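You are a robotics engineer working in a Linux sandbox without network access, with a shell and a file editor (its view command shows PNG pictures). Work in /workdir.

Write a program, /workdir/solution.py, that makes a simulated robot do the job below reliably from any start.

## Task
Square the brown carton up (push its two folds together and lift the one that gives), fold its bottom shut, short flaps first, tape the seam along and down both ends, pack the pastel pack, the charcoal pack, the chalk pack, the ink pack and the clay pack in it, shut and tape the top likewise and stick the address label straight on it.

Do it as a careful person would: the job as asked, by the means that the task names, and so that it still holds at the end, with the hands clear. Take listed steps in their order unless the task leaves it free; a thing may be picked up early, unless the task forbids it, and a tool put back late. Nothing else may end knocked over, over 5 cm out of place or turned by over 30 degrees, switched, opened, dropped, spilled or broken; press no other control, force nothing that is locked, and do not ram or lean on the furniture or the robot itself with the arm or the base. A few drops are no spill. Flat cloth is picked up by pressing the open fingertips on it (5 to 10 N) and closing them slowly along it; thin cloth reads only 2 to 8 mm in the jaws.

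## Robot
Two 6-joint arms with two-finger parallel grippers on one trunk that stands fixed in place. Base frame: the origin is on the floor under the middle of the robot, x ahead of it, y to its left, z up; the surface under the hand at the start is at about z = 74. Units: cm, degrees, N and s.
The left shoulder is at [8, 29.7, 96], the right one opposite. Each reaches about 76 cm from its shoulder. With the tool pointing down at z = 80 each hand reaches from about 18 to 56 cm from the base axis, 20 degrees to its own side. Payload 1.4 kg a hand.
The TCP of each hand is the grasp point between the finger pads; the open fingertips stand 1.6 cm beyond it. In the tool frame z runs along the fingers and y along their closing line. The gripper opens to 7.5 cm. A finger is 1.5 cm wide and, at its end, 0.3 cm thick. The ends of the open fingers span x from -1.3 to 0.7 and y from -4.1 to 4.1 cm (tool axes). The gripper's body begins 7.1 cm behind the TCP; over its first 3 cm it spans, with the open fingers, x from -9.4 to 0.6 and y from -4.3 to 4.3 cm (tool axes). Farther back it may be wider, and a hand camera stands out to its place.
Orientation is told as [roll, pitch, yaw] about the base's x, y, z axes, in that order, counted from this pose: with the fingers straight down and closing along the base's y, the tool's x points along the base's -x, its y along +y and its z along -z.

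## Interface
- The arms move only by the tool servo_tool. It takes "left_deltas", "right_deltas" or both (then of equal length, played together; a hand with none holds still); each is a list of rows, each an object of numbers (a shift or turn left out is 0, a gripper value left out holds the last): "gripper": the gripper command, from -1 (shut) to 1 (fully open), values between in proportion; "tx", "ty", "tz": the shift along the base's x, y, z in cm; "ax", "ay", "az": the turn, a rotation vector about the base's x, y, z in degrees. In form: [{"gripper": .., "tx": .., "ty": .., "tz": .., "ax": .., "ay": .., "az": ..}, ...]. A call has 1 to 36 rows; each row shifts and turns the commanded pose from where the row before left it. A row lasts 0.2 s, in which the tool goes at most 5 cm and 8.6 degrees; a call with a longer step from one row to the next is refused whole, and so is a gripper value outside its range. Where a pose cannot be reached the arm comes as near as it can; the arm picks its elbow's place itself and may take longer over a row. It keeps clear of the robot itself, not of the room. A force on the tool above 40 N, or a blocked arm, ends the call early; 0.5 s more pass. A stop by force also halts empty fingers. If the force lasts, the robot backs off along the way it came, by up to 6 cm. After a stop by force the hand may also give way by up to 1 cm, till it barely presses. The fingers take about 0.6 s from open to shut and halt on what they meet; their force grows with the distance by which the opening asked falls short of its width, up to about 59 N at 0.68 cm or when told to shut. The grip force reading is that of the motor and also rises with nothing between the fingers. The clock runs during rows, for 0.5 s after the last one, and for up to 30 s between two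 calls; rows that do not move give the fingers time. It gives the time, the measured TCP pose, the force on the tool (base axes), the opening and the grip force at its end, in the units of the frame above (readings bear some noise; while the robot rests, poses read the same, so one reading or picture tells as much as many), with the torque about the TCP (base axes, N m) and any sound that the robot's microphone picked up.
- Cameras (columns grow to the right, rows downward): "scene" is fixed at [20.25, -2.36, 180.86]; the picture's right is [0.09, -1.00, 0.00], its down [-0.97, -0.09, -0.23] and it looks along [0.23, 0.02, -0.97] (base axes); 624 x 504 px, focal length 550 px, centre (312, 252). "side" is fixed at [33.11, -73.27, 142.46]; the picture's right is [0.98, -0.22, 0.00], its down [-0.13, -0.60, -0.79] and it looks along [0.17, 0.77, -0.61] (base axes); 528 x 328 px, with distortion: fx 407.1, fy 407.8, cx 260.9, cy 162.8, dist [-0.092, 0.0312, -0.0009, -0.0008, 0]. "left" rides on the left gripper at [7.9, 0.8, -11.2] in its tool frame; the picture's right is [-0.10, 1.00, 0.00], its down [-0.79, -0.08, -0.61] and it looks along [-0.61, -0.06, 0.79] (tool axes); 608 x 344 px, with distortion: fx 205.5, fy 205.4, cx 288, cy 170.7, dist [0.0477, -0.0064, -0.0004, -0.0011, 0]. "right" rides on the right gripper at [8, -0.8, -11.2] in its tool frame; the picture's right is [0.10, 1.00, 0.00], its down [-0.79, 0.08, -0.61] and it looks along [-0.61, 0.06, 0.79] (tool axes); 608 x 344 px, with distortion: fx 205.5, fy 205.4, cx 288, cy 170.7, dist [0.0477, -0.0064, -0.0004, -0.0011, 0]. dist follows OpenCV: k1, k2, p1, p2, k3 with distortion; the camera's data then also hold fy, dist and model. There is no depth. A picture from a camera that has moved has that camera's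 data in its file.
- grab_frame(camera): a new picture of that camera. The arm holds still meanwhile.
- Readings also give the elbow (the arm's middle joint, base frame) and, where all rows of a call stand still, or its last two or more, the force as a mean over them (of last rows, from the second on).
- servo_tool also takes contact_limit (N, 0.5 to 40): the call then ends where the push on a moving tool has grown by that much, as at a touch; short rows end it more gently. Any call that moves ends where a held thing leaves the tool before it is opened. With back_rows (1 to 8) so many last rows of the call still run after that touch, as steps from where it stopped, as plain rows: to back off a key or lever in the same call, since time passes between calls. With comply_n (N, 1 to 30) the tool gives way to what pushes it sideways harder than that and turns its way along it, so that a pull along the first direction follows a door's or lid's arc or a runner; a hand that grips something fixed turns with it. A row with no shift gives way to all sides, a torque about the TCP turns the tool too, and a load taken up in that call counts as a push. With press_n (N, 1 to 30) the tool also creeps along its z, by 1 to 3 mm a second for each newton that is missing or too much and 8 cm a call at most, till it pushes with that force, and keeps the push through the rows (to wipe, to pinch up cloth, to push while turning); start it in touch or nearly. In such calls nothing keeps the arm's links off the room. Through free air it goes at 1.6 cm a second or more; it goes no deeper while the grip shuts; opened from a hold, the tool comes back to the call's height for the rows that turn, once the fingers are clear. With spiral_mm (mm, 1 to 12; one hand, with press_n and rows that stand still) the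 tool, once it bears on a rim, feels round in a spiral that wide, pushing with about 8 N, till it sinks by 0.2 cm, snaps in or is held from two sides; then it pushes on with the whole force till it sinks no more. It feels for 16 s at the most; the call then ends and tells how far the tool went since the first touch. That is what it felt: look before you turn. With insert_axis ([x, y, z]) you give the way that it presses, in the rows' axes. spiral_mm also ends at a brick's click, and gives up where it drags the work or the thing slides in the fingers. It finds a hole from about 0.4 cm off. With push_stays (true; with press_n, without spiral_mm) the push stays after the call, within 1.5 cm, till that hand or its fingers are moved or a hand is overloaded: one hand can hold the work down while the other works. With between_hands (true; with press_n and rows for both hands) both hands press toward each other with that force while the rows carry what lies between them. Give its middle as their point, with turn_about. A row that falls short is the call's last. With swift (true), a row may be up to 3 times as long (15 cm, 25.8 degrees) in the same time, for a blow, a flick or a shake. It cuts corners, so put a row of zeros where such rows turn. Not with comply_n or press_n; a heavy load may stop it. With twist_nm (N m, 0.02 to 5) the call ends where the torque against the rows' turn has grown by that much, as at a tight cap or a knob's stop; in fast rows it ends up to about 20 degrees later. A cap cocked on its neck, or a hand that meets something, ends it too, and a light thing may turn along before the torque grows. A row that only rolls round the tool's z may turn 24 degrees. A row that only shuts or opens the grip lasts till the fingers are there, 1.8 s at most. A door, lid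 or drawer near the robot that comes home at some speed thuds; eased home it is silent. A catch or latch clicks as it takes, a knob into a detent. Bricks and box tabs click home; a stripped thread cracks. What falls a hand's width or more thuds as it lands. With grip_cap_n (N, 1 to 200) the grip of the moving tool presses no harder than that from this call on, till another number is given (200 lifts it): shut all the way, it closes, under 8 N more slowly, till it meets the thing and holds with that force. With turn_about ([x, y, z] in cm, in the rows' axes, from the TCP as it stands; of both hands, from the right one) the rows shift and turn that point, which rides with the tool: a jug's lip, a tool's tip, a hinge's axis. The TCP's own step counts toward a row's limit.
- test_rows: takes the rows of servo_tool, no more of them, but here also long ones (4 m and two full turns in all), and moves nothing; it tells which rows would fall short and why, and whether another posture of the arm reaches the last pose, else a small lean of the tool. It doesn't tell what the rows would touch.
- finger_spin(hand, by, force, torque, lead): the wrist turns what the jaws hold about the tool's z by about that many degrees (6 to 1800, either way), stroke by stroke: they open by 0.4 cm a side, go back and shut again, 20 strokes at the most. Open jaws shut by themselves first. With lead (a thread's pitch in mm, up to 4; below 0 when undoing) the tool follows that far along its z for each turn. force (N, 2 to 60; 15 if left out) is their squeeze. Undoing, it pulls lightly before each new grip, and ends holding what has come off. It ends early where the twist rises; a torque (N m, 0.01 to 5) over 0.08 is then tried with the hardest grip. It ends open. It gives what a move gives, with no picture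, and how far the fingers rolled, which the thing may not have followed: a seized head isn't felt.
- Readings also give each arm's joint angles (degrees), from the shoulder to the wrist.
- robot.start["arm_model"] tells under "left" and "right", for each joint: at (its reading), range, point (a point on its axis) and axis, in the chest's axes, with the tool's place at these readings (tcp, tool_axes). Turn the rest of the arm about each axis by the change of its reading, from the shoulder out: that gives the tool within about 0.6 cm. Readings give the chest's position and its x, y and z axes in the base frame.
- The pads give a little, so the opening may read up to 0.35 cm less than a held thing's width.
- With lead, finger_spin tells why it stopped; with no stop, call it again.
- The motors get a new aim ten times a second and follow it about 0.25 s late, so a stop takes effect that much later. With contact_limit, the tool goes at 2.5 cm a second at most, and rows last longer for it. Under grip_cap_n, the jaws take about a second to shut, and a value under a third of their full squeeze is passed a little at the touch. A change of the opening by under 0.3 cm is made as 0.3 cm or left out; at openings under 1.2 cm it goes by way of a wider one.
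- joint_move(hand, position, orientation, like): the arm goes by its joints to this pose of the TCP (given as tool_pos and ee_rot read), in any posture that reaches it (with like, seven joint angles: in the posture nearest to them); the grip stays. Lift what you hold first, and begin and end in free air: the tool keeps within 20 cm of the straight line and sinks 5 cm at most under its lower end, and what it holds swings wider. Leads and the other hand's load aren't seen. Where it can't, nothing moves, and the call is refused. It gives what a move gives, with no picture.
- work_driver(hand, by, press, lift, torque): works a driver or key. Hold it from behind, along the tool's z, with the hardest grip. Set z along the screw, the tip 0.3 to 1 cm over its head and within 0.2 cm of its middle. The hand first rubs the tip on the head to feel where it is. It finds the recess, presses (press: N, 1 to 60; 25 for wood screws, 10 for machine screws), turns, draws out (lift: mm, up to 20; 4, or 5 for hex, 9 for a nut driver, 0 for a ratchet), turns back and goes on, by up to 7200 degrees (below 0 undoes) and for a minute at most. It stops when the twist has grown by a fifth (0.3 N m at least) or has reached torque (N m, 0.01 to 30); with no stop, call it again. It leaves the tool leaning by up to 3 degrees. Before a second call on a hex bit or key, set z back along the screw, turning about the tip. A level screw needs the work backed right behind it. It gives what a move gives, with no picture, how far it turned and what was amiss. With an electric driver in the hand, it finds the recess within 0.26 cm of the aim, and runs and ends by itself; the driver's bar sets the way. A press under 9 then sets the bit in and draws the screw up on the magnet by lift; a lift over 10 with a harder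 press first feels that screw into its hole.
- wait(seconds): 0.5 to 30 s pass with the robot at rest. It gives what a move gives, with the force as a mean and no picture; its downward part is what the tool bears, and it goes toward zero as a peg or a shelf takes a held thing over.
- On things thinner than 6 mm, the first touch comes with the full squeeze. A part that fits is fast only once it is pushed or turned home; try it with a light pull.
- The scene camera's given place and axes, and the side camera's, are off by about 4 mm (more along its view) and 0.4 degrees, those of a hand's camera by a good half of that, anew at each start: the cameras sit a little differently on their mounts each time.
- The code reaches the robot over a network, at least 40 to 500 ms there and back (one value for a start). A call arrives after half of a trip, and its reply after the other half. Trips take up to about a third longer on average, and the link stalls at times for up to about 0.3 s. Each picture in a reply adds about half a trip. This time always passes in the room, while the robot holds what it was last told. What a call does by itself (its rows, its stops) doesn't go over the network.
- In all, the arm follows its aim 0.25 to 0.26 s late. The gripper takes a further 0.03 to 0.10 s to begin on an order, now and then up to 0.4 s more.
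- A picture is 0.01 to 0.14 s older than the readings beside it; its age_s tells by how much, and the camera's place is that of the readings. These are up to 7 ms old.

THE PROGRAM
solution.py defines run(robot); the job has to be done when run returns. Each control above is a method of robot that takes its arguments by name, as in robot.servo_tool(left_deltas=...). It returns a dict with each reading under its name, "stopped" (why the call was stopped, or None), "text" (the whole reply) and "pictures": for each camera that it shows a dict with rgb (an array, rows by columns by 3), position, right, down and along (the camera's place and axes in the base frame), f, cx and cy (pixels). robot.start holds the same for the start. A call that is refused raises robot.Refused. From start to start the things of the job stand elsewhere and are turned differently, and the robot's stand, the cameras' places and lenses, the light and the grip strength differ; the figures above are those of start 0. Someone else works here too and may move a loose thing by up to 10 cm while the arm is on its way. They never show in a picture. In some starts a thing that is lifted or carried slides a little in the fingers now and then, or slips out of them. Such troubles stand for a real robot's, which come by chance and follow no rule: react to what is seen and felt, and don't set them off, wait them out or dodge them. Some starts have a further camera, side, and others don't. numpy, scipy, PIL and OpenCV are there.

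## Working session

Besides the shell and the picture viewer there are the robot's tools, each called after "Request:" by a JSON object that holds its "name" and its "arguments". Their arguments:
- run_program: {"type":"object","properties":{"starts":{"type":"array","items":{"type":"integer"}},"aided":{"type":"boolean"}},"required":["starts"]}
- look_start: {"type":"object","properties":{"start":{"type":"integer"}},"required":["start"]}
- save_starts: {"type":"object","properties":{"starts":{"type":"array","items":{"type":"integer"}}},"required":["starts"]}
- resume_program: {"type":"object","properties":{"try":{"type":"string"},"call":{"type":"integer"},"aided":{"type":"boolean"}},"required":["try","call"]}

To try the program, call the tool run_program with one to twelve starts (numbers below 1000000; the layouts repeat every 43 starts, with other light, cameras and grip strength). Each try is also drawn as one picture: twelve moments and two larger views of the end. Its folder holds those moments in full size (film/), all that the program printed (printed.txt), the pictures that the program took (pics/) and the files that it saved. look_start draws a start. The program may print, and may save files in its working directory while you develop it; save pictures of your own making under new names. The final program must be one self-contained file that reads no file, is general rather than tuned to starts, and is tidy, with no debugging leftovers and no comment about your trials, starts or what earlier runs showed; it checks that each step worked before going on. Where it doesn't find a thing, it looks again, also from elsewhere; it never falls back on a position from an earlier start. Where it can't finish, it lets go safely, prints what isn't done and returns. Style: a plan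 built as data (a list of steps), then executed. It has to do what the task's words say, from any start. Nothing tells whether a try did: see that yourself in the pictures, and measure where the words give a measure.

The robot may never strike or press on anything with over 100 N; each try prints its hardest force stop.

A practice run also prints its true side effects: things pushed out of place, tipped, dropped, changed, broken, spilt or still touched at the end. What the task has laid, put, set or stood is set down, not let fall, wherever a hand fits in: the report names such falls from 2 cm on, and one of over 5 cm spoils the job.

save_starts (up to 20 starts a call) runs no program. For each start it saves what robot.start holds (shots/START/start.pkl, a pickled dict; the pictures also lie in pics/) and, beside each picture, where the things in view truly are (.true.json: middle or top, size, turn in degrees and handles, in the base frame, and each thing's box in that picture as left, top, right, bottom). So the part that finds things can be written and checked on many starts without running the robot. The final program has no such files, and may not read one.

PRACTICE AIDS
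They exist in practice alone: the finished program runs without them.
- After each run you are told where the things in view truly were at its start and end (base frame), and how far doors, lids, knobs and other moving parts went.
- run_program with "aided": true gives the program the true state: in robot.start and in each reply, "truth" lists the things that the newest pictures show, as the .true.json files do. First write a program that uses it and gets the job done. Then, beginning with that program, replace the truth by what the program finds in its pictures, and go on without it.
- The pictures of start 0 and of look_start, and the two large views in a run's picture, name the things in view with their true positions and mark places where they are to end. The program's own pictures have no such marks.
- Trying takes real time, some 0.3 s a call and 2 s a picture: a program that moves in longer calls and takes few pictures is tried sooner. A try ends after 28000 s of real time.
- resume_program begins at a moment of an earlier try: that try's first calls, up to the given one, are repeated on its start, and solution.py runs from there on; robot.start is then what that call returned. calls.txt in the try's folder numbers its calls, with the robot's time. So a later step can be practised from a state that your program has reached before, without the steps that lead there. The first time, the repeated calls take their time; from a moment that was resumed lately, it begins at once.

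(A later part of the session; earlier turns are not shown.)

Request:
{"name": "run_program", "arguments": {"starts": [150,151,152,153,154,155,156,157,158,159,160,161]}}

```text
start 150: the program ran to its end; ended at 1337 s after 786 calls; force stops 0; side effects: none; picture: runs/159_start150/film.png
truly, at the start (base frame, cm): brown carton middle [34.9, 13.5, 74.2], turned -76.0 degrees; pastel pack middle [39.0, 40.8, 75.2], turned 132.0 degrees; brown carton inside top [30.6, 12.5, 81.8], turned -76.0 degrees; charcoal pack middle [63.2, 44.3, 75.1], turned 29.0 degrees; chalk pack middle [62.5, 6.0, 75.4], turned 175.0 degrees; ink pack middle [52.8, 45.6, 76.0], turned -57.0 degrees; clay pack middle [61.2, 30.9, 75.2], turned -84.0 degrees; address label middle [72.5, -11.6, 81.5], turned -91.0 degrees; brown carton back bottom flap middle [29.9, -3.2, 75.1], turned to 0.0 degrees (shut 90.0, open 0.0); brown carton front bottom flap middle [26.3, 11.4, 74.2], turned to 0.0 degrees (shut 90.0, open 0.0); brown carton left bottom flap middle [25.8, 14.9, 74.8], turned to 0.0 degrees (shut 90.0, open 0.0); brown carton back wall middle [38.5, -1.0, 75.1], turned to 178.0 degrees (shut 90.0, open 0.0); brown carton left wall middle [34.1, 16.9, 74.8], turned to 2.0 degrees (shut 90.0, open 0.0); brown carton back top flap middle [47.2, 1.1, 75.1], turned to 0.0 degrees (shut 90.0, open 0.0); brown carton left top flap middle [42.3, 19.0, 74.8], turned to 0.0 degrees (shut 90.0, open 0.0); brown carton front top flap middle [43.5, 15.7, 74.2], turned to 0.0 degrees (shut 90.0, open 0.0)
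truly, at the end (base frame, cm): brown carton middle [33.7, 1.0, 79.2], turned 77.0 degrees; pastel pack middle [44.0, -0.6, 75.8], turned -12.0 degrees; brown carton inside top [41.2, -0.7, 74.8], turned 77.0 degrees; charcoal pack middle [38.0, 1.2, 75.8], turned 169.0 degrees; chalk pack middle [38.3, 0.3, 78.4], turned 77.0 degrees; ink pack middle [45.1, -1.7, 78.9], turned 168.0 degrees; clay pack middle [37.5, 0.7, 80.9], turned -103.0 degrees; address label middle [38.5, 0.6, 84.5], turned -13.0 degrees; brown carton front top flap middle [37.5, 0.2, 84.3], turned to 90.4 degrees (shut 90.0, open 0.0); brown carton right top flap middle [42.9, 6.6, 83.7], turned to 93.6 degrees (shut 90.0, open 0.0); brown carton left top flap middle [39.6, -7.8, 83.8], turned to 92.2 degrees (shut 90.0, open 0.0); brown carton front bottom flap middle [37.5, 0.2, 74.2], turned to 90.0 degrees (shut 90.0, open 0.0); brown carton right wall middle [43.8, 10.3, 79.2], turned to 89.1 degrees (shut 90.0, open 0.0); brown carton back top flap middle [45.0, -1.3, 84.3], turned to 90.4 degrees (shut 90.0, open 0.0); brown carton right bottom flap middle [42.9, 6.6, 74.5], turned to 89.7 degrees (shut 90.0, open 0.0); brown carton left wall middle [38.8, -11.5, 79.2], turned to 89.1 degrees (shut 90.0, open 0.0)
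truly, parts that move: brown carton back bottom flap turns from 90 (shut) to 0 (open) degrees: 0 at the start, -2 to 90.8 on the way, 90 at the end; brown carton front bottom flap turns from 90 (shut) to 0 (open) degrees: 0 at the start, -14.5 to 90.7 on the way, 90 at the end; brown carton left bottom flap turns from 90 (shut) to 0 (open) degrees: 0 at the start, 0 to 160.8 on the way, 89.7 at the end; brown carton back wall turns from 90 (shut) to 0 (open) degrees: 178 at the start, 45 to 178 on the way, 90.9 at the end; brown carton left wall turns from 90 (shut) to 0 (open) degrees: 2 at the start, 2 to 135 on the way, 89.1 at the end; brown carton back top flap turns from 90 (shut) to 0 (open) degrees: 0 at the start, -6.1 to 90.6 on the way, 90.4 at the end; brown carton left top flap turns from 90 (shut) to 0 (open) degrees: 0 at the start, -1.3 to 157.7 on the way, 92.2 at the end; brown carton front top flap turns from 90 (shut) to 0 (open) degrees: 0 at the start, -0.7 to 90.5 on the way, 90.4 at the end
The carton is packed, taped and labelled.

start 151: the program ran to its end; ended at 1577 s after 939 calls; force stops 0; side effects: none; picture: runs/159_start151/film.png
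truly, at the start (base frame, cm): brown carton middle [35.5, 5.5, 74.2], turned -90.0 degrees; pastel pack middle [24.1, 23.5, 75.2], turned 131.0 degrees; brown carton inside top [31.0, 5.5, 81.8], turned -90.0 degrees; charcoal pack middle [53.8, 21.8, 75.1], turned -26.0 degrees; chalk pack middle [35.7, 27.8, 75.4], turned 88.0 degrees; ink pack middle [48.2, 38.8, 76.0], turned 148.0 degrees; clay pack middle [52.0, 4.6, 75.2], turned 174.0 degrees; address label middle [59.5, -21.0, 81.5], turned -90.0 degrees; brown carton back bottom flap middle [26.6, -9.5, 75.1], turned to 0.0 degrees (shut 90.0, open 0.0); brown carton right bottom flap middle [27.0, -13.0, 74.4], turned to -0.0 degrees (shut 90.0, open 0.0); brown carton back wall middle [35.5, -9.5, 75.1], turned to 178.0 degrees (shut 90.0, open 0.0); brown carton right wall middle [35.5, -13.0, 74.4], turned to 2.0 degrees (shut 90.0, open 0.0); brown carton front bottom flap middle [26.6, 5.5, 74.2], turned to 0.0 degrees (shut 90.0, open 0.0); brown carton left bottom flap middle [27.0, 9.0, 74.8], turned to 0.0 degrees (shut 90.0, open 0.0); brown carton left wall middle [35.5, 9.0, 74.8], turned to 2.0 degrees (shut 90.0, open 0.0); brown carton back top flap middle [44.4, -9.5, 75.1], turned to 0.0 degrees (shut 90.0, open 0.0)
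truly, at the end (base frame, cm): brown carton middle [33.0, 1.5, 79.2], turned 79.0 degrees; pastel pack middle [43.2, -0.1, 75.9], turned -12.0 degrees; brown carton inside top [40.5, 0.0, 74.8], turned 79.0 degrees; charcoal pack middle [37.2, 1.1, 75.8], turned -13.0 degrees; chalk pack middle [37.3, 1.0, 78.4], turned 79.0 degrees; ink pack middle [44.4, -0.2, 79.1], turned -8.0 degrees; clay pack middle [36.7, 1.3, 81.0], turned -101.0 degrees; address label middle [38.9, 0.2, 84.5], turned -12.0 degrees; brown carton front top flap middle [36.7, 0.7, 84.3], turned to 90.5 degrees (shut 90.0, open 0.0); brown carton right top flap middle [42.0, 7.4, 83.3], turned to 98.6 degrees (shut 90.0, open 0.0); brown carton left top flap middle [39.0, -7.1, 83.7], turned to 93.4 degrees (shut 90.0, open 0.0); brown carton front bottom flap middle [36.7, 0.7, 74.2], turned to 90.0 degrees (shut 90.0, open 0.0); brown carton right wall middle [42.7, 11.1, 79.2], turned to 88.7 degrees (shut 90.0, open 0.0); brown carton back top flap middle [44.4, -0.5, 84.3], turned to 90.6 degrees (shut 90.0, open 0.0); yellow t-shirt middle [43.1, -52.9, 77.2], its own corners (two of the hem, then the upper outer ends) [[43.9, -64.4, 74.2], [46.4, -50.5, 74.1], [38.4, -51.8, 74.1], [45.9, -56.8, 76.3]], the middle of its top edge [42.0, -60.9, 77.8], 20% lying open; red tape gun middle [37.1, -29.8, 76.9], turned 4.0 degrees
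truly, parts that move: brown carton back bottom flap turns from 90 (shut) to 0 (open) degrees: 0 at the start, 0 to 90.5 on the way, 90 at the end; brown carton right bottom flap turns from 90 (shut) to 0 (open) degrees: -0 at the start, -2 to 152.1 on the way, 89.7 at the end; brown carton back wall turns from 90 (shut) to 0 (open) degrees: 178 at the start, 45 to 178 on the way, 91.3 at the end; brown carton right wall turns from 90 (shut) to 0 (open) degrees: 2 at the start, 2 to 104.9 on the way, 88.7 at the end; brown carton front bottom flap turns from 90 (shut) to 0 (open) degrees: 0 at the start, -14.6 to 90.7 on the way, 90 at the end; brown carton left bottom flap turns from 90 (shut) to 0 (open) degrees: 0 at the start, 0 to 165.9 on the way, 89.7 at the end; brown carton left wall turns from 90 (shut) to 0 (open) degrees: 2 at the start, 2 to 135 on the way, 88.7 at the end; brown carton back top flap turns from 90 (shut) to 0 (open) degrees: 0 at the start, -1.7 to 90.7 on the way, 90.6 at the end
Could not check the top's tape: the tape does not cover the seam
The carton is packed, taped and labelled.

start 152: the program ran to its end; ended at 1525 s after 779 calls; force stops 0; side effects: none; picture: runs/159_start152/film.png
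truly, at the start (base frame, cm): brown carton middle [35.5, 10.2, 74.2], turned -77.0 degrees; pastel pack middle [33.2, 28.4, 75.2], turned -90.0 degrees; brown carton inside top [31.1, 9.2, 81.8], turned -77.0 degrees; charcoal pack middle [30.0, 37.7, 75.1], turned 73.0 degrees; chalk pack middle [60.7, 14.4, 75.4], turned -134.0 degrees; ink pack middle [51.8, 23.5, 76.0], turned 100.0 degrees; clay pack middle [57.6, 33.0, 75.2], turned 19.0 degrees; address label middle [67.2, -24.8, 81.5], turned -90.0 degrees; brown carton back bottom flap middle [30.1, -6.4, 75.1], turned to 0.0 degrees (shut 90.0, open 0.0); brown carton left wall middle [34.7, 13.6, 74.8], turned to 2.0 degrees (shut 90.0, open 0.0); brown carton left top flap middle [43.0, 15.5, 74.8], turned to 0.0 degrees (shut 90.0, open 0.0); brown carton back wall middle [38.8, -4.4, 75.1], turned to 178.0 degrees (shut 90.0, open 0.0); brown carton front bottom flap middle [26.8, 8.2, 74.2], turned to 0.0 degrees (shut 90.0, open 0.0); brown carton left bottom flap middle [26.4, 11.7, 74.8], turned to 0.0 degrees (shut 90.0, open 0.0); brown carton front top flap middle [44.1, 12.1, 74.2], turned to 0.0 degrees (shut 90.0, open 0.0); brown carton back top flap middle [47.5, -2.5, 75.1], turned to 0.0 degrees (shut 90.0, open 0.0)
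truly, at the end (base frame, cm): brown carton middle [34.2, 0.4, 79.2], turned 81.0 degrees; pastel pack middle [44.4, -1.3, 75.9], turned 172.0 degrees; brown carton inside top [41.8, -0.8, 74.8], turned 81.0 degrees; charcoal pack middle [38.5, -0.1, 75.8], turned -10.0 degrees; chalk pack middle [38.5, 0.1, 78.4], turned -99.0 degrees; ink pack middle [45.7, -1.2, 79.1], turned -10.0 degrees; clay pack middle [38.2, 0.0, 81.0], turned -99.0 degrees; address label middle [39.8, -0.8, 84.4], turned -9.0 degrees; brown carton front top flap middle [38.0, -0.2, 84.2], turned to 90.9 degrees (shut 90.0, open 0.0); brown carton right top flap middle [43.0, 6.5, 83.2], turned to 100.3 degrees (shut 90.0, open 0.0); brown carton right wall middle [43.6, 10.2, 79.2], turned to 90.1 degrees (shut 90.0, open 0.0); brown carton front bottom flap middle [38.0, -0.2, 74.2], turned to 90.0 degrees (shut 90.0, open 0.0); brown carton left top flap middle [40.6, -8.2, 83.2], turned to 100.6 degrees (shut 90.0, open 0.0); brown carton back top flap middle [45.6, -1.5, 84.2], turned to 90.9 degrees (shut 90.0, open 0.0); brown carton right bottom flap middle [43.0, 6.4, 74.5], turned to 89.7 degrees (shut 90.0, open 0.0); brown carton left wall middle [39.9, -11.9, 79.2], turned to 90.1 degrees (shut 90.0, open 0.0)
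truly, parts that move: brown carton back bottom flap turns from 90 (shut) to 0 (open) degrees: 0 at the start, -0.6 to 91 on the way, 90 at the end; brown carton left wall turns from 90 (shut) to 0 (open) degrees: 2 at the start, 2 to 135 on the way, 90.1 at the end; brown carton left top flap turns from 90 (shut) to 0 (open) degrees: 0 at the start, -1.4 to 169.2 on the way, 100.6 at the end; brown carton back wall turns from 90 (shut) to 0 (open) degrees: 178 at the start, 45 to 178 on the way, 89.9 at the end; brown carton front bottom flap turns from 90 (shut) to 0 (open) degrees: 0 at the start, -14.4 to 91 on the way, 90 at the end; brown carton left bottom flap turns from 90 (shut) to 0 (open) degrees: 0 at the start, 0 to 168.5 on the way, 89.7 at the end; brown carton front top flap turns from 90 (shut) to 0 (open) degrees: 0 at the start, -1.5 to 91.1 on the way, 90.9 at the end; brown carton back top flap turns from 90 (shut) to 0 (open) degrees: 0 at the start, -1.6 to 91.1 on the way, 90.9 at the end
The carton is packed, taped and labelled.

start 153: the program ran to its end; ended at 1361 s after 792 calls; force stops 0; side effects: none; picture: runs/159_start153/film.png
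truly, at the start (base frame, cm): brown carton middle [36.2, 15.8, 74.2], turned -81.0 degrees; pastel pack middle [33.3, 34.2, 75.2], turned -152.0 degrees; brown carton inside top [31.8, 15.1, 81.8], turned -81.0 degrees; charcoal pack middle [45.4, 42.2, 75.1], turned -81.0 degrees; chalk pack middle [56.2, 30.9, 75.4], turned -111.0 degrees; ink pack middle [57.0, 40.5, 76.0], turned 94.0 degrees; clay pack middle [54.3, 18.0, 75.2], turned 86.0 degrees; address label middle [65.1, -12.3, 81.5], turned -78.0 degrees; brown carton back bottom flap middle [29.7, -0.4, 75.1], turned to 0.0 degrees (shut 90.0, open 0.0); brown carton right bottom flap middle [30.6, -3.8, 74.4], turned to -0.0 degrees (shut 90.0, open 0.0); brown carton left bottom flap middle [27.2, 18.0, 74.8], turned to 0.0 degrees (shut 90.0, open 0.0); brown carton back wall middle [38.5, 1.0, 75.1], turned to 178.0 degrees (shut 90.0, open 0.0); brown carton left wall middle [35.6, 19.3, 74.8], turned to 2.0 degrees (shut 90.0, open 0.0); brown carton right wall middle [39.0, -2.5, 74.4], turned to 2.0 degrees (shut 90.0, open 0.0); brown carton front bottom flap middle [27.4, 14.4, 74.2], turned to 0.0 degrees (shut 90.0, open 0.0); brown carton left top flap middle [44.0, 20.6, 74.8], turned to 0.0 degrees (shut 90.0, open 0.0)
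truly, at the end (base frame, cm): brown carton middle [33.3, 1.1, 79.2], turned 78.0 degrees; address label middle [38.1, 0.0, 84.5], turned -12.0 degrees; brown carton front top flap middle [37.0, 0.3, 84.3], turned to 90.5 degrees (shut 90.0, open 0.0); brown carton right top flap middle [42.5, 7.0, 83.3], turned to 99.5 degrees (shut 90.0, open 0.0); brown carton left top flap middle [39.2, -7.4, 83.3], turned to 99.1 degrees (shut 90.0, open 0.0); brown carton front bottom flap middle [37.0, 0.3, 74.2], turned to 90.0 degrees (shut 90.0, open 0.0); brown carton right wall middle [43.2, 10.7, 79.2], turned to 88.1 degrees (shut 90.0, open 0.0); brown carton back top flap middle [44.7, -0.8, 84.3], turned to 90.5 degrees (shut 90.0, open 0.0); yellow t-shirt middle [43.1, -42.9, 77.2], its own corners (two of the hem, then the upper outer ends) [[43.9, -54.4, 74.2], [46.4, -40.5, 74.1], [38.4, -41.8, 74.1], [45.9, -46.8, 76.3]], the middle of its top edge [42.0, -50.9, 77.8], 20% lying open; brown carton right bottom flap middle [42.5, 7.0, 74.5], turned to 89.7 degrees (shut 90.0, open 0.0); brown carton left wall middle [38.5, -11.2, 79.2], turned to 88.1 degrees (shut 90.0, open 0.0); brown carton back bottom flap middle [44.7, -0.8, 74.2], turned to 90.0 degrees (shut 90.0, open 0.0); brown carton back wall middle [48.4, -1.6, 79.2], turned to 91.9 degrees (shut 90.0, open 0.0); red tape gun middle [36.5, -21.5, 76.9], turned 1.0 degrees
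truly, parts that move: brown carton back bottom flap turns from 90 (shut) to 0 (open) degrees: 0 at the start, -0.1 to 90.6 on the way, 90 at the end; brown carton right bottom flap turns from 90 (shut) to 0 (open) degrees: -0 at the start, -0.3 to 165.9 on the way, 89.7 at the end; brown carton left bottom flap turns from 90 (shut) to 0 (open) degrees: 0 at the start, 0 to 152.7 on the way, 89.7 at the end; brown carton back wall turns from 90 (shut) to 0 (open) degrees: 178 at the start, 45 to 178 on the way, 91.9 at the end; brown carton left wall turns from 90 (shut) to 0 (open) degrees: 2 at the start, 2 to 135 on the way, 88.1 at the end; brown carton right wall turns from 90 (shut) to 0 (open) degrees: 2 at the start, 2 to 135 on the way, 88.1 at the end; brown carton front bottom flap turns from 90 (shut) to 0 (open) degrees: 0 at the start, -15 to 90.5 on the way, 90 at the end; brown carton left top flap turns from 90 (shut) to 0 (open) degrees: 0 at the start, -1.4 to 168.8 on the way, 99.1 at the end
The carton is packed, taped and labelled.

start 154: the program ran to its end; ended at 1562 s after 815 calls; force stops 0; side effects: none; picture: runs/159_start154/film.png
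truly, at the start (base frame, cm): brown carton middle [34.4, 4.1, 74.2], turned -86.0 degrees; pastel pack middle [43.2, 26.2, 75.2], turned -165.0 degrees; brown carton inside top [29.9, 3.8, 81.8], turned -86.0 degrees; charcoal pack middle [41.2, 35.4, 75.1], turned -97.0 degrees; chalk pack middle [56.0, 12.7, 75.4], turned 177.0 degrees; ink pack middle [32.9, 20.6, 76.0], turned 167.0 degrees; clay pack middle [56.1, 29.6, 75.2], turned -93.0 degrees; address label middle [74.9, -19.6, 81.5], turned -80.0 degrees; brown carton back bottom flap middle [26.5, -11.4, 75.1], turned to 0.0 degrees (shut 90.0, open 0.0); brown carton front bottom flap middle [25.5, 3.5, 74.2], turned to 0.0 degrees (shut 90.0, open 0.0); brown carton left bottom flap middle [25.7, 7.1, 74.8], turned to 0.0 degrees (shut 90.0, open 0.0); brown carton back wall middle [35.3, -10.9, 75.1], turned to 178.0 degrees (shut 90.0, open 0.0); brown carton left wall middle [34.2, 7.6, 74.8], turned to 2.0 degrees (shut 90.0, open 0.0); brown carton right bottom flap middle [27.1, -14.9, 74.4], turned to -0.0 degrees (shut 90.0, open 0.0); brown carton right wall middle [35.5, -14.4, 74.4], turned to 2.0 degrees (shut 90.0, open 0.0); brown carton back top flap middle [44.2, -10.3, 75.1], turned to 0.0 degrees (shut 90.0, open 0.0)
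truly, at the end (base frame, cm): brown carton middle [34.3, 0.8, 79.2], turned 82.0 degrees; address label middle [39.6, -0.1, 84.5], turned -10.0 degrees; brown carton front top flap middle [38.1, 0.3, 84.3], turned to 90.7 degrees (shut 90.0, open 0.0); brown carton right top flap middle [42.8, 7.1, 83.3], turned to 99.6 degrees (shut 90.0, open 0.0); brown carton right wall middle [43.4, 10.8, 79.2], turned to 90.7 degrees (shut 90.0, open 0.0); brown carton left top flap middle [41.0, -7.6, 83.6], turned to 94.5 degrees (shut 90.0, open 0.0); brown carton front bottom flap middle [38.1, 0.3, 74.2], turned to 90.0 degrees (shut 90.0, open 0.0); brown carton back top flap middle [45.7, -0.9, 84.3], turned to 90.5 degrees (shut 90.0, open 0.0); brown carton right bottom flap middle [42.8, 7.1, 74.5], turned to 89.7 degrees (shut 90.0, open 0.0); brown carton left wall middle [40.4, -11.4, 79.2], turned to 90.7 degrees (shut 90.0, open 0.0); yellow t-shirt middle [48.1, -52.8, 77.2], its own corners (two of the hem, then the upper outer ends) [[48.9, -64.4, 74.2], [51.4, -50.5, 74.1], [43.4, -51.8, 74.1], [50.9, -56.8, 76.3]], the middle of its top edge [47.0, -60.8, 77.7], 20% lying open; brown carton back bottom flap middle [45.7, -0.9, 74.2], turned to 90.0 degrees (shut 90.0, open 0.0); brown carton back wall middle [49.5, -1.4, 79.2], turned to 89.3 degrees (shut 90.0, open 0.0); red tape gun middle [46.6, -32.7, 76.9], turned 0.0 degrees
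truly, parts that move: brown carton back bottom flap turns from 90 (shut) to 0 (open) degrees: 0 at the start, -0.8 to 90.5 on the way, 90 at the end; brown carton front bottom flap turns from 90 (shut) to 0 (open) degrees: 0 at the start, -14.1 to 90.5 on the way, 90 at the end; brown carton left bottom flap turns from 90 (shut) to 0 (open) degrees: 0 at the start, 0 to 159.5 on the way, 89.7 at the end; brown carton back wall turns from 90 (shut) to 0 (open) degrees: 178 at the start, 45 to 178 on the way, 89.3 at the end; brown carton left wall turns from 90 (shut) to 0 (open) degrees: 2 at the start, 2 to 135 on the way, 90.7 at the end; brown carton right bottom flap turns from 90 (shut) to 0 (open) degrees: -0 at the start, -1.7 to 157.3 on the way, 89.7 at the end; brown carton right wall turns from 90 (shut) to 0 (open) degrees: 2 at the start, 2 to 103.9 on the way, 90.7 at the end; brown carton back top flap turns from 90 (shut) to 0 (open) degrees: 0 at the start, -1.5 to 90.7 on the way, 90.5 at the end
Could not pack the ink pack: the move was stopped: stopped in row 1 (left hand): the held thing left the tool; the commanded pose is now the measured one
The carton is packed, taped and labelled.

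start 155: the program ran to its end; ended at 1412 s after 829 calls; force stops 0; side effects: clay pack was let fall 5 cm into its place; picture: runs/159_start155/film.png
truly, at the start (base frame, cm): brown carton middle [50.5, 5.5, 74.2], turned -90.0 degrees; pastel pack middle [45.6, 23.6, 75.2], turned -179.0 degrees; brown carton inside top [46.0, 5.5, 81.8], turned -90.0 degrees; charcoal pack middle [48.0, 34.6, 75.1], turned 123.0 degrees; chalk pack middle [60.2, 27.2, 75.4], turned -52.0 degrees; ink pack middle [71.6, 18.5, 76.0], turned -81.0 degrees; clay pack middle [72.4, 8.7, 75.2], turned -89.0 degrees; address label middle [73.8, -25.0, 81.5], turned -82.0 degrees; brown carton left bottom flap middle [42.0, 9.0, 74.8], turned to 0.0 degrees (shut 90.0, open 0.0); brown carton front bottom flap middle [41.6, 5.5, 74.2], turned to 0.0 degrees (shut 90.0, open 0.0); brown carton left wall middle [50.5, 9.0, 74.8], turned to 2.0 degrees (shut 90.0, open 0.0); red tape gun middle [51.1, -27.6, 76.9], turned 3.0 degrees; brown carton left top flap middle [59.0, 9.0, 74.8], turned to 0.0 degrees (shut 90.0, open 0.0); yellow t-shirt middle [58.1, -52.9, 77.2], its own corners (two of the hem, then the upper outer ends) [[58.9, -64.4, 74.2], [61.4, -50.5, 74.1], [53.4, -51.8, 74.1], [60.9, -56.8, 76.3]], the middle of its top edge [57.0, -60.9, 77.8], 20% lying open; brown carton front top flap middle [59.4, 5.5, 74.2], turned to 0.0 degrees (shut 90.0, open 0.0); brown carton back bottom flap middle [41.6, -9.5, 75.1], turned to 0.0 degrees (shut 90.0, open 0.0)
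truly, at the end (base frame, cm): brown carton middle [34.3, 1.0, 79.2], turned 79.0 degrees; pastel pack middle [44.8, -0.4, 75.8], turned 170.0 degrees; brown carton inside top [41.8, -0.5, 74.8], turned 79.0 degrees; charcoal pack middle [38.3, -0.1, 75.8], turned -11.0 degrees; chalk pack middle [38.5, -0.1, 78.4], turned -101.0 degrees; ink pack middle [45.7, -1.0, 78.9], turned 169.0 degrees; clay pack middle [53.7, 20.1, 75.2], turned -90.0 degrees; address label middle [38.6, -0.1, 84.5], turned -12.0 degrees; brown carton front top flap middle [38.0, 0.3, 84.3], turned to 90.5 degrees (shut 90.0, open 0.0); brown carton right top flap middle [43.3, 6.7, 83.7], turned to 93.2 degrees (shut 90.0, open 0.0); brown carton left top flap middle [40.4, -7.7, 83.6], turned to 94.3 degrees (shut 90.0, open 0.0); brown carton front bottom flap middle [38.0, 0.3, 74.2], turned to 90.0 degrees (shut 90.0, open 0.0); brown carton right wall middle [44.0, 10.5, 79.2], turned to 89.7 degrees (shut 90.0, open 0.0); brown carton back top flap middle [45.6, -1.2, 84.3], turned to 90.5 degrees (shut 90.0, open 0.0); brown carton right bottom flap middle [43.3, 6.7, 74.5], turned to 89.7 degrees (shut 90.0, open 0.0); brown carton left wall middle [39.6, -11.5, 79.2], turned to 89.7 degrees (shut 90.0, open 0.0)
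truly, parts that move: brown carton left bottom flap turns from 90 (shut) to 0 (open) degrees: 0 at the start, 0 to 164.7 on the way, 89.7 at the end; brown carton front bottom flap turns from 90 (shut) to 0 (open) degrees: 0 at the start, -14.1 to 91 on the way, 90 at the end; brown carton left wall turns from 90 (shut) to 0 (open) degrees: 2 at the start, 2 to 135 on the way, 89.7 at the end; brown carton left top flap turns from 90 (shut) to 0 (open) degrees: 0 at the start, -3 to 160.8 on the way, 94.3 at the end; brown carton front top flap turns from 90 (shut) to 0 (open) degrees: 0 at the start, -1.1 to 90.7 on the way, 90.5 at the end; brown carton back bottom flap turns from 90 (shut) to 0 (open) degrees: 0 at the start, -1.5 to 90.9 on the way, 90 at the end; brown carton right bottom flap turns from 90 (shut) to 0 (open) degrees: -0 at the start, -1.2 to 168.2 on the way, 89.7 at the end; brown carton right wall turns from 90 (shut) to 0 (open) degrees: 2 at the start, 2 to 94.4 on the way, 89.7 at the end
Could not turn it over: its taped end faces forward
Could not pack the clay pack: the move was stopped: stopped in row 6 (left hand): the held thing left the tool; the commanded pose is now the measured one
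The carton is packed, taped and labelled.

start 156: the program ran to its end; ended at 1531 s after 788 calls; force stops 0; side effects: none; picture: runs/159_start156/film.png
truly, at the start (base frame, cm): brown carton middle [34.3, 5.5, 74.2], turned -87.0 degrees; pastel pack middle [32.5, 25.6, 75.2], turned 84.0 degrees; brown carton inside top [29.9, 5.3, 81.8], turned -87.0 degrees; charcoal pack middle [43.0, 24.2, 75.1], turned 169.0 degrees; chalk pack middle [56.8, -0.7, 75.4], turned 52.0 degrees; ink pack middle [51.6, 27.2, 76.0], turned -108.0 degrees; clay pack middle [39.1, 35.2, 75.2], turned -163.0 degrees; address label middle [59.9, -24.1, 81.5], turned -77.0 degrees; brown carton left wall middle [34.2, 9.0, 74.8], turned to 2.0 degrees (shut 90.0, open 0.0); red tape gun middle [36.4, -26.8, 76.9], turned 0.0 degrees; yellow t-shirt middle [43.1, -52.9, 77.2], its own corners (two of the hem, then the upper outer ends) [[43.9, -64.4, 74.2], [46.4, -50.5, 74.1], [38.4, -51.8, 74.1], [45.9, -56.8, 76.3]], the middle of its top edge [42.0, -60.9, 77.8], 20% lying open; brown carton left bottom flap middle [25.7, 8.6, 74.8], turned to 0.0 degrees (shut 90.0, open 0.0); brown carton left top flap middle [42.6, 9.4, 74.8], turned to 0.0 degrees (shut 90.0, open 0.0); brown carton front bottom flap middle [25.5, 5.1, 74.2], turned to 0.0 degrees (shut 90.0, open 0.0); brown carton front top flap middle [43.2, 5.9, 74.2], turned to 0.0 degrees (shut 90.0, open 0.0); brown carton right bottom flap middle [26.7, -13.4, 74.4], turned to -0.0 degrees (shut 90.0, open 0.0)
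truly, at the end (base frame, cm): brown carton middle [32.7, 2.1, 79.2], turned 80.0 degrees; address label middle [37.8, 0.9, 84.4], turned -12.0 degrees; brown carton front top flap middle [36.4, 1.4, 84.3], turned to 90.8 degrees (shut 90.0, open 0.0); brown carton right top flap middle [41.4, 7.9, 83.1], turned to 101.6 degrees (shut 90.0, open 0.0); brown carton front bottom flap middle [36.4, 1.4, 74.2], turned to 90.0 degrees (shut 90.0, open 0.0); brown carton left top flap middle [38.9, -6.8, 83.2], turned to 100.1 degrees (shut 90.0, open 0.0); brown carton right wall middle [42.2, 11.6, 79.2], turned to 91.3 degrees (shut 90.0, open 0.0); brown carton back top flap middle [43.9, -0.3, 84.3], turned to 90.6 degrees (shut 90.0, open 0.0); yellow t-shirt middle [43.1, -52.9, 77.2], its own corners (two of the hem, then the upper outer ends) [[43.9, -64.4, 74.2], [46.4, -50.5, 74.1], [38.4, -51.8, 74.1], [45.9, -56.8, 76.3]], the middle of its top edge [42.0, -60.9, 77.8], 20% lying open; brown carton right bottom flap middle [41.4, 7.8, 74.5], turned to 89.7 degrees (shut 90.0, open 0.0); brown carton left wall middle [38.1, -10.4, 79.2], turned to 91.3 degrees (shut 90.0, open 0.0); red tape gun middle [37.0, -27.2, 76.9], turned 1.0 degrees; brown carton back bottom flap middle [43.9, -0.3, 74.2], turned to 90.0 degrees (shut 90.0, open 0.0); brown carton back wall middle [47.7, -1.0, 79.2], turned to 88.7 degrees (shut 90.0, open 0.0)
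truly, parts that move: brown carton left wall turns from 90 (shut) to 0 (open) degrees: 2 at the start, 2 to 135 on the way, 91.3 at the end; brown carton left bottom flap turns from 90 (shut) to 0 (open) degrees: 0 at the start, 0 to 168.2 on the way, 89.7 at the end; brown carton left top flap turns from 90 (shut) to 0 (open) degrees: 0 at the start, -2.6 to 168.4 on the way, 100.1 at the end; brown carton front bottom flap turns from 90 (shut) to 0 (open) degrees: 0 at the start, -15.5 to 90.7 on the way, 90 at the end; brown carton front top flap turns from 90 (shut) to 0 (open) degrees: 0 at the start, -0.7 to 91.3 on the way, 90.8 at the end; brown carton right bottom flap turns from 90 (shut) to 0 (open) degrees: -0 at the start, -1.8 to 167.4 on the way, 89.7 at the end; brown carton back bottom flap turns from 90 (shut) to 0 (open) degrees: 0 at the start, -1.2 to 90.7 on the way, 90 at the end; brown carton right wall turns from 90 (shut) to 0 (open) degrees: 2 at the start, 2 to 103 on the way, 91.3 at the end
The carton is packed, taped and labelled.

start 157: the program ran to its end; ended at 1338 s after 802 calls; force stops 0; side effects: none; picture: runs/159_start157/film.png
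truly, at the start (base frame, cm): brown carton middle [46.3, 4.1, 74.2], turned -84.0 degrees; pastel pack middle [48.9, 22.3, 75.2], turned -48.0 degrees; brown carton inside top [41.9, 3.6, 81.8], turned -84.0 degrees; charcoal pack middle [40.2, 35.6, 75.1], turned 21.0 degrees; chalk pack middle [68.7, 7.6, 75.4], turned 50.0 degrees; ink pack middle [61.3, 37.0, 76.0], turned -179.0 degrees; clay pack middle [71.9, 19.8, 75.2], turned 155.0 degrees; address label middle [75.4, -23.5, 81.5], turned -102.0 degrees; brown carton left bottom flap middle [37.5, 6.6, 74.8], turned to 0.0 degrees (shut 90.0, open 0.0); brown carton back bottom flap middle [39.1, -11.8, 75.1], turned to 0.0 degrees (shut 90.0, open 0.0); brown carton front bottom flap middle [37.5, 3.1, 74.2], turned to 0.0 degrees (shut 90.0, open 0.0); brown carton left wall middle [45.9, 7.5, 74.8], turned to 2.0 degrees (shut 90.0, open 0.0); brown carton right bottom flap middle [39.9, -15.3, 74.4], turned to -0.0 degrees (shut 90.0, open 0.0); brown carton back wall middle [47.9, -10.8, 75.1], turned to 178.0 degrees (shut 90.0, open 0.0); brown carton left top flap middle [54.3, 8.5, 74.8], turned to 0.0 degrees (shut 90.0, open 0.0); brown carton right wall middle [48.3, -14.4, 74.4], turned to 2.0 degrees (shut 90.0, open 0.0)
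truly, at the end (base frame, cm): brown carton middle [35.6, 1.5, 79.2], turned 81.0 degrees; pastel pack middle [46.0, -0.8, 75.8], turned 171.0 degrees; brown carton inside top [43.2, 0.3, 74.8], turned 81.0 degrees; charcoal pack middle [40.0, 2.2, 75.7], turned 170.0 degrees; chalk pack middle [40.0, 0.9, 78.3], turned 81.0 degrees; ink pack middle [47.4, 0.5, 78.9], turned -10.0 degrees; clay pack middle [39.6, 1.0, 80.9], turned -99.0 degrees; address label middle [40.6, 0.3, 84.5], turned -10.0 degrees; brown carton front top flap middle [39.4, 0.9, 84.3], turned to 90.4 degrees (shut 90.0, open 0.0); brown carton right top flap middle [44.4, 7.6, 83.8], turned to 91.5 degrees (shut 90.0, open 0.0); brown carton front bottom flap middle [39.4, 0.9, 74.2], turned to 90.0 degrees (shut 90.0, open 0.0); brown carton right wall middle [45.0, 11.3, 79.2], turned to 89.8 degrees (shut 90.0, open 0.0); brown carton left top flap middle [42.1, -7.0, 83.7], turned to 92.8 degrees (shut 90.0, open 0.0); brown carton back top flap middle [47.1, -0.3, 84.3], turned to 90.4 degrees (shut 90.0, open 0.0); brown carton right bottom flap middle [44.4, 7.6, 74.5], turned to 89.7 degrees (shut 90.0, open 0.0); brown carton left wall middle [41.5, -10.8, 79.2], turned to 89.8 degrees (shut 90.0, open 0.0)
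truly, parts that move: brown carton left bottom flap turns from 90 (shut) to 0 (open) degrees: 0 at the start, 0 to 166.4 on the way, 89.7 at the end; brown carton back bottom flap turns from 90 (shut) to 0 (open) degrees: 0 at the start, -0.5 to 90.8 on the way, 90 at the end; brown carton front bottom flap turns from 90 (shut) to 0 (open) degrees: 0 at the start, -13.3 to 90.8 on the way, 90 at the end; brown carton left wall turns from 90 (shut) to 0 (open) degrees: 2 at the start, 2 to 135 on the way, 89.8 at the end; brown carton right bottom flap turns from 90 (shut) to 0 (open) degrees: -0 at the start, -1 to 165 on the way, 89.7 at the end; brown carton back wall turns from 90 (shut) to 0 (open) degrees: 178 at the start, 45 to 178 on the way, 90.2 at the end; brown carton left top flap turns from 90 (shut) to 0 (open) degrees: 0 at the start, -1.4 to 158.6 on the way, 92.8 at the end; brown carton right wall turns from 90 (shut) to 0 (open) degrees: 2 at the start, 2 to 135 on the way, 89.8 at the end
The carton is packed, taped and labelled.

start 158: the program ran to its end; ended at 1431 s after 757 calls; force stops 0; side effects: none; picture: runs/159_start158/film.png
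truly, at the start (base frame, cm): brown carton middle [40.6, 6.0, 74.2], turned -85.0 degrees; pastel pack middle [29.2, 23.3, 75.2], turned 174.0 degrees; brown carton inside top [36.1, 5.6, 81.8], turned -85.0 degrees; charcoal pack middle [43.9, 36.0, 75.1], turned -95.0 degrees; chalk pack middle [39.6, 26.5, 75.4], turned -155.0 degrees; ink pack middle [62.1, 13.8, 76.0], turned -42.0 degrees; clay pack middle [61.2, 28.4, 75.2], turned 158.0 degrees; address label middle [66.6, -20.1, 81.5], turned -86.0 degrees; brown carton back bottom flap middle [33.0, -9.7, 75.1], turned to 0.0 degrees (shut 90.0, open 0.0); brown carton front bottom flap middle [31.7, 5.3, 74.2], turned to 0.0 degrees (shut 90.0, open 0.0); brown carton left bottom flap middle [31.8, 8.8, 74.8], turned to 0.0 degrees (shut 90.0, open 0.0); brown carton back wall middle [41.8, -8.9, 75.1], turned to 178.0 degrees (shut 90.0, open 0.0); brown carton left wall middle [40.3, 9.5, 74.8], turned to 2.0 degrees (shut 90.0, open 0.0); brown carton back top flap middle [50.7, -8.2, 75.1], turned to 0.0 degrees (shut 90.0, open 0.0); brown carton left top flap middle [48.8, 10.2, 74.8], turned to 0.0 degrees (shut 90.0, open 0.0); brown carton front top flap middle [49.4, 6.7, 74.2], turned to 0.0 degrees (shut 90.0, open 0.0)
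truly, at the end (base frame, cm): brown carton middle [33.9, 1.4, 79.2], turned 77.0 degrees; pastel pack middle [44.7, -1.1, 75.9], turned -11.0 degrees; brown carton inside top [41.4, -0.3, 74.8], turned 77.0 degrees; charcoal pack middle [38.7, -1.3, 75.7], turned 167.0 degrees; chalk pack middle [38.3, 0.7, 78.2], turned -104.0 degrees; ink pack middle [45.1, -1.5, 79.1], turned -13.0 degrees; clay pack middle [37.7, 0.8, 80.8], turned -103.0 degrees; address label middle [38.8, 0.3, 84.5], turned -14.0 degrees; brown carton front top flap middle [37.6, 0.5, 84.3], turned to 90.6 degrees (shut 90.0, open 0.0); brown carton right top flap middle [43.2, 7.0, 83.3], turned to 99.8 degrees (shut 90.0, open 0.0); brown carton left top flap middle [39.7, -7.4, 83.3], turned to 99.8 degrees (shut 90.0, open 0.0); brown carton front bottom flap middle [37.6, 0.5, 74.2], turned to 90.0 degrees (shut 90.0, open 0.0); brown carton right wall middle [44.0, 10.7, 79.2], turned to 88.5 degrees (shut 90.0, open 0.0); brown carton back top flap middle [45.2, -0.9, 84.3], turned to 90.6 degrees (shut 90.0, open 0.0); brown carton left wall middle [38.9, -11.1, 79.2], turned to 88.5 degrees (shut 90.0, open 0.0); brown carton right bottom flap middle [43.2, 7.0, 74.5], turned to 89.7 degrees (shut 90.0, open 0.0)
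truly, parts that move: brown carton back bottom flap turns from 90 (shut) to 0 (open) degrees: 0 at the start, -1.1 to 90.5 on the way, 90 at the end; brown carton front bottom flap turns from 90 (shut) to 0 (open) degrees: 0 at the start, -14.4 to 90.6 on the way, 90 at the end; brown carton left bottom flap turns from 90 (shut) to 0 (open) degrees: 0 at the start, 0 to 165 on the way, 89.7 at the end; brown carton back wall turns from 90 (shut) to 0 (open) degrees: 178 at the start, 45 to 178 on the way, 91.5 at the end; brown carton left wall turns from 90 (shut) to 0 (open) degrees: 2 at the start, 2 to 135 on the way, 88.5 at the end; brown carton back top flap turns from 90 (shut) to 0 (open) degrees: 0 at the start, -0.6 to 90.8 on the way, 90.6 at the end; brown carton left top flap turns from 90 (shut) to 0 (open) degrees: 0 at the start, -5.7 to 168.9 on the way, 99.8 at the end; brown carton front top flap turns from 90 (shut) to 0 (open) degrees: 0 at the start, -0.7 to 90.7 on the way, 90.6 at the end
The carton is packed, taped and labelled.

start 159: the program ran to its end; ended at 1506 s after 869 calls; force stops 0; side effects: none; picture: runs/159_start159/film.png
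truly, at the start (base frame, cm): brown carton middle [40.5, 5.5, 74.2], turned -90.0 degrees; pastel pack middle [59.8, 5.3, 75.2], turned 150.0 degrees; brown carton inside top [36.0, 5.5, 81.8], turned -90.0 degrees; charcoal pack middle [28.2, 28.2, 75.1], turned 174.0 degrees; chalk pack middle [43.8, 20.9, 75.4], turned 81.0 degrees; ink pack middle [38.2, 38.3, 76.0], turned -44.0 degrees; clay pack middle [58.9, 18.1, 75.2], turned -85.0 degrees; address label middle [64.5, -21.0, 81.5], turned -90.0 degrees; red tape gun middle [42.4, -29.6, 76.9], turned 2.0 degrees; yellow t-shirt middle [48.1, -52.8, 77.2], its own corners (two of the hem, then the upper outer ends) [[48.9, -64.4, 74.2], [51.4, -50.5, 74.1], [43.4, -51.8, 74.1], [50.9, -56.8, 76.3]], the middle of its top edge [47.1, -60.8, 77.8], 20% lying open; brown carton left bottom flap middle [32.0, 9.0, 74.8], turned to 0.0 degrees (shut 90.0, open 0.0); brown carton left wall middle [40.5, 9.0, 74.8], turned to 2.0 degrees (shut 90.0, open 0.0); brown carton front bottom flap middle [31.6, 5.5, 74.2], turned to 0.0 degrees (shut 90.0, open 0.0); brown carton left top flap middle [49.0, 9.0, 74.8], turned to 0.0 degrees (shut 90.0, open 0.0); brown carton right bottom flap middle [32.0, -13.0, 74.4], turned to -0.0 degrees (shut 90.0, open 0.0); brown carton front top flap middle [49.4, 5.5, 74.2], turned to 0.0 degrees (shut 90.0, open 0.0)
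truly, at the end (base frame, cm): brown carton middle [32.7, 0.9, 79.2], turned 80.0 degrees; address label middle [37.8, -0.1, 84.4], turned -11.0 degrees; brown carton front top flap middle [36.4, 0.2, 84.2], turned to 90.9 degrees (shut 90.0, open 0.0); brown carton right top flap middle [41.5, 6.8, 83.3], turned to 99.8 degrees (shut 90.0, open 0.0); brown carton left top flap middle [38.9, -7.8, 83.3], turned to 99.0 degrees (shut 90.0, open 0.0); brown carton right wall middle [42.2, 10.5, 79.2], turned to 90.1 degrees (shut 90.0, open 0.0); brown carton front bottom flap middle [36.4, 0.2, 74.2], turned to 90.0 degrees (shut 90.0, open 0.0); brown carton back top flap middle [44.0, -1.2, 84.2], turned to 90.9 degrees (shut 90.0, open 0.0); brown carton right bottom flap middle [41.5, 6.7, 74.5], turned to 89.7 degrees (shut 90.0, open 0.0); brown carton left wall middle [38.3, -11.5, 79.2], turned to 90.1 degrees (shut 90.0, open 0.0); brown carton back bottom flap middle [44.0, -1.2, 74.2], turned to 90.0 degrees (shut 90.0, open 0.0); red tape gun middle [41.7, -30.2, 76.9], turned 4.0 degrees; brown carton back wall middle [47.8, -1.9, 79.2], turned to 89.9 degrees (shut 90.0, open 0.0); yellow t-shirt middle [48.1, -52.8, 77.2], its own corners (two of the hem, then the upper outer ends) [[48.9, -64.4, 74.2], [51.4, -50.5, 74.1], [43.4, -51.8, 74.1], [50.9, -56.8, 76.3]], the middle of its top edge [47.1, -60.8, 77.8], 20% lying open
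truly, parts that move: brown carton left bottom flap turns from 90 (shut) to 0 (open) degrees: 0 at the start, 0 to 166.3 on the way, 89.7 at the end; brown carton left wall turns from 90 (shut) to 0 (open) degrees: 2 at the start, 2 to 135 on the way, 90.1 at the end; brown carton front bottom flap turns from 90 (shut) to 0 (open) degrees: 0 at the start, -14.3 to 90.9 on the way, 90 at the end; brown carton left top flap turns from 90 (shut) to 0 (open) degrees: 0 at the start, -0.2 to 160.5 on the way, 99 at the end; brown carton right bottom flap turns from 90 (shut) to 0 (open) degrees: -0 at the start, -0.9 to 165.2 on the way, 89.7 at the end; brown carton front top flap turns from 90 (shut) to 0 (open) degrees: 0 at the start, -1.1 to 91.1 on the way, 90.9 at the end; brown carton right wall turns from 90 (shut) to 0 (open) degrees: 2 at the start, 2 to 103.7 on the way, 90.1 at the end; brown carton back bottom flap turns from 90 (shut) to 0 (open) degrees: 0 at the start, -0.7 to 90.8 on the way, 90 at the end
The carton is packed, taped and labelled.

start 160: the program ran to its end; ended at 1412 s after 798 calls; force stops 0; side effects: none; picture: runs/159_start160/film.png
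truly, at the start (base frame, cm): brown carton middle [43.8, 4.2, 74.2], turned -89.0 degrees; pastel pack middle [40.9, 23.3, 75.2], turned -24.0 degrees; brown carton inside top [39.3, 4.1, 81.8], turned -89.0 degrees; charcoal pack middle [33.5, 37.8, 75.1], turned -57.0 degrees; chalk pack middle [68.5, 10.2, 75.4], turned 61.0 degrees; ink pack middle [44.2, 40.7, 76.0], turned 83.0 degrees; clay pack middle [55.8, 36.5, 75.2], turned 130.0 degrees; address label middle [69.8, -26.3, 81.5], turned -96.0 degrees; brown carton back bottom flap middle [35.3, -11.0, 75.1], turned to 0.0 degrees (shut 90.0, open 0.0); brown carton front bottom flap middle [34.9, 4.0, 74.2], turned to 0.0 degrees (shut 90.0, open 0.0); brown carton left bottom flap middle [35.2, 7.5, 74.8], turned to 0.0 degrees (shut 90.0, open 0.0); brown carton back wall middle [44.1, -10.8, 75.1], turned to 178.0 degrees (shut 90.0, open 0.0); brown carton right wall middle [44.2, -14.3, 74.4], turned to 2.0 degrees (shut 90.0, open 0.0); brown carton left wall middle [43.7, 7.7, 74.8], turned to 2.0 degrees (shut 90.0, open 0.0); brown carton back top flap middle [53.0, -10.6, 75.1], turned to 0.0 degrees (shut 90.0, open 0.0); brown carton left top flap middle [52.2, 7.9, 74.8], turned to 0.0 degrees (shut 90.0, open 0.0)
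truly, at the end (base frame, cm): brown carton middle [33.6, 0.9, 79.2], turned 77.0 degrees; pastel pack middle [44.1, -0.7, 75.9], turned -13.0 degrees; brown carton inside top [41.1, -0.8, 74.8], turned 77.0 degrees; charcoal pack middle [37.9, 1.1, 75.8], turned 168.0 degrees; chalk pack middle [37.9, 0.1, 78.4], turned 77.0 degrees; ink pack middle [45.1, -1.0, 79.1], turned -13.0 degrees; clay pack middle [37.4, 0.5, 81.0], turned 77.0 degrees; address label middle [39.2, 0.1, 84.5], turned -13.0 degrees; brown carton front top flap middle [37.4, 0.0, 84.3], turned to 90.4 degrees (shut 90.0, open 0.0); brown carton right top flap middle [43.0, 6.7, 83.4], turned to 98.1 degrees (shut 90.0, open 0.0); brown carton left top flap middle [39.4, -7.7, 83.3], turned to 99.5 degrees (shut 90.0, open 0.0); brown carton front bottom flap middle [37.4, 0.0, 74.2], turned to 90.0 degrees (shut 90.0, open 0.0); brown carton right wall middle [43.7, 10.4, 79.2], turned to 87.4 degrees (shut 90.0, open 0.0); brown carton back top flap middle [45.0, -1.1, 84.3], turned to 90.4 degrees (shut 90.0, open 0.0); brown carton left wall middle [38.7, -11.4, 79.2], turned to 87.4 degrees (shut 90.0, open 0.0); brown carton right bottom flap middle [43.0, 6.6, 74.5], turned to 89.7 degrees (shut 90.0, open 0.0)
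truly, parts that move: brown carton back bottom flap turns from 90 (shut) to 0 (open) degrees: 0 at the start, -2 to 90.6 on the way, 90 at the end; brown carton front bottom flap turns from 90 (shut) to 0 (open) degrees: 0 at the start, -13.8 to 90.6 on the way, 90 at the end; brown carton left bottom flap turns from 90 (shut) to 0 (open) degrees: 0 at the start, 0 to 163.3 on the way, 89.7 at the end; brown carton back wall turns from 90 (shut) to 0 (open) degrees: 178 at the start, 45 to 178 on the way, 92.6 at the end; brown carton right wall turns from 90 (shut) to 0 (open) degrees: 2 at the start, 2 to 96 on the way, 87.4 at the end; brown carton left wall turns from 90 (shut) to 0 (open) degrees: 2 at the start, 2 to 135 on the way, 87.4 at the end; brown carton back top flap turns from 90 (shut) to 0 (open) degrees: 0 at the start, -2.3 to 90.6 on the way, 90.4 at the end; brown carton left top flap turns from 90 (shut) to 0 (open) degrees: 0 at the start, -1.3 to 168.5 on the way, 99.5 at the end
The carton is packed, taped and labelled.

start 161: the program ran to its end; ended at 1325 s after 786 calls; force stops 0; side effects: none; picture: runs/159_start161/film.png
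truly, at the start (base frame, cm): brown carton middle [36.3, 3.8, 74.2], turned -78.0 degrees; pastel pack middle [31.6, 23.3, 75.2], turned -2.0 degrees; brown carton inside top [31.9, 2.9, 81.8], turned -78.0 degrees; charcoal pack middle [35.9, 36.9, 75.1], turned -73.0 degrees; chalk pack middle [56.4, 15.8, 75.4], turned -71.0 degrees; ink pack middle [46.3, 36.2, 76.0], turned 165.0 degrees; clay pack middle [49.3, 25.6, 75.2], turned -134.0 degrees; address label middle [67.7, -17.6, 81.5], turned -94.0 degrees; brown carton back bottom flap middle [30.8, -12.7, 75.1], turned to 0.0 degrees (shut 90.0, open 0.0); brown carton front bottom flap middle [27.6, 1.9, 74.2], turned to 0.0 degrees (shut 90.0, open 0.0); brown carton left bottom flap middle [27.3, 5.4, 74.8], turned to 0.0 degrees (shut 90.0, open 0.0); brown carton right bottom flap middle [32.0, -16.1, 74.4], turned to -0.0 degrees (shut 90.0, open 0.0); brown carton back wall middle [39.5, -10.8, 75.1], turned to 178.0 degrees (shut 90.0, open 0.0); brown carton left wall middle [35.6, 7.3, 74.8], turned to 2.0 degrees (shut 90.0, open 0.0); brown carton right wall middle [40.3, -14.3, 74.4], turned to 2.0 degrees (shut 90.0, open 0.0); brown carton back top flap middle [48.2, -8.9, 75.1], turned to 0.0 degrees (shut 90.0, open 0.0)
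truly, at the end (base frame, cm): brown carton middle [31.8, 0.7, 79.2], turned 80.0 degrees; pastel pack middle [42.5, -1.0, 75.9], turned -10.0 degrees; brown carton inside top [39.3, -0.5, 74.8], turned 80.0 degrees; charcoal pack middle [36.5, 0.4, 75.8], turned 168.0 degrees; chalk pack middle [36.4, 0.4, 78.4], turned -100.0 degrees; clay pack middle [36.2, 0.4, 81.0], turned -99.0 degrees; address label middle [37.3, -0.1, 84.5], turned -9.0 degrees; brown carton front top flap middle [35.5, 0.1, 84.3], turned to 90.4 degrees (shut 90.0, open 0.0); brown carton right top flap middle [40.7, 6.9, 83.8], turned to 92.0 degrees (shut 90.0, open 0.0); brown carton left top flap middle [38.1, -7.6, 83.8], turned to 91.9 degrees (shut 90.0, open 0.0); brown carton right wall middle [41.2, 10.7, 79.2], turned to 88.5 degrees (shut 90.0, open 0.0); brown carton front bottom flap middle [35.5, 0.1, 74.2], turned to 90.0 degrees (shut 90.0, open 0.0); brown carton back top flap middle [43.2, -0.8, 84.3], turned to 90.3 degrees (shut 90.0, open 0.0); brown carton right bottom flap middle [40.7, 6.9, 74.5], turned to 89.7 degrees (shut 90.0, open 0.0); brown carton left wall middle [37.5, -11.4, 79.2], turned to 88.5 degrees (shut 90.0, open 0.0); brown carton left bottom flap middle [38.1, -7.6, 74.5], turned to 89.7 degrees (shut 90.0, open 0.0)
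truly, parts that move: brown carton back bottom flap turns from 90 (shut) to 0 (open) degrees: 0 at the start, -1 to 90.7 on the way, 90 at the end; brown carton front bottom flap turns from 90 (shut) to 0 (open) degrees: 0 at the start, -14.7 to 90.8 on the way, 90 at the end; brown carton left bottom flap turns from 90 (shut) to 0 (open) degrees: 0 at the start, 0 to 167.4 on the way, 89.7 at the end; brown carton right bottom flap turns from 90 (shut) to 0 (open) degrees: -0 at the start, -2.3 to 166.1 on the way, 89.7 at the end; brown carton back wall turns from 90 (shut) to 0 (open) degrees: 178 at the start, 45 to 178 on the way, 91.5 at the end; brown carton left wall turns from 90 (shut) to 0 (open) degrees: 2 at the start, 2 to 135 on the way, 88.5 at the end; brown carton right wall turns from 90 (shut) to 0 (open) degrees: 2 at the start, 2 to 103.1 on the way, 88.5 at the end; brown carton back top flap turns from 90 (shut) to 0 (open) degrees: 0 at the start, -2.6 to 90.5 on the way, 90.3 at the end
The carton is packed, taped and labelled.
```

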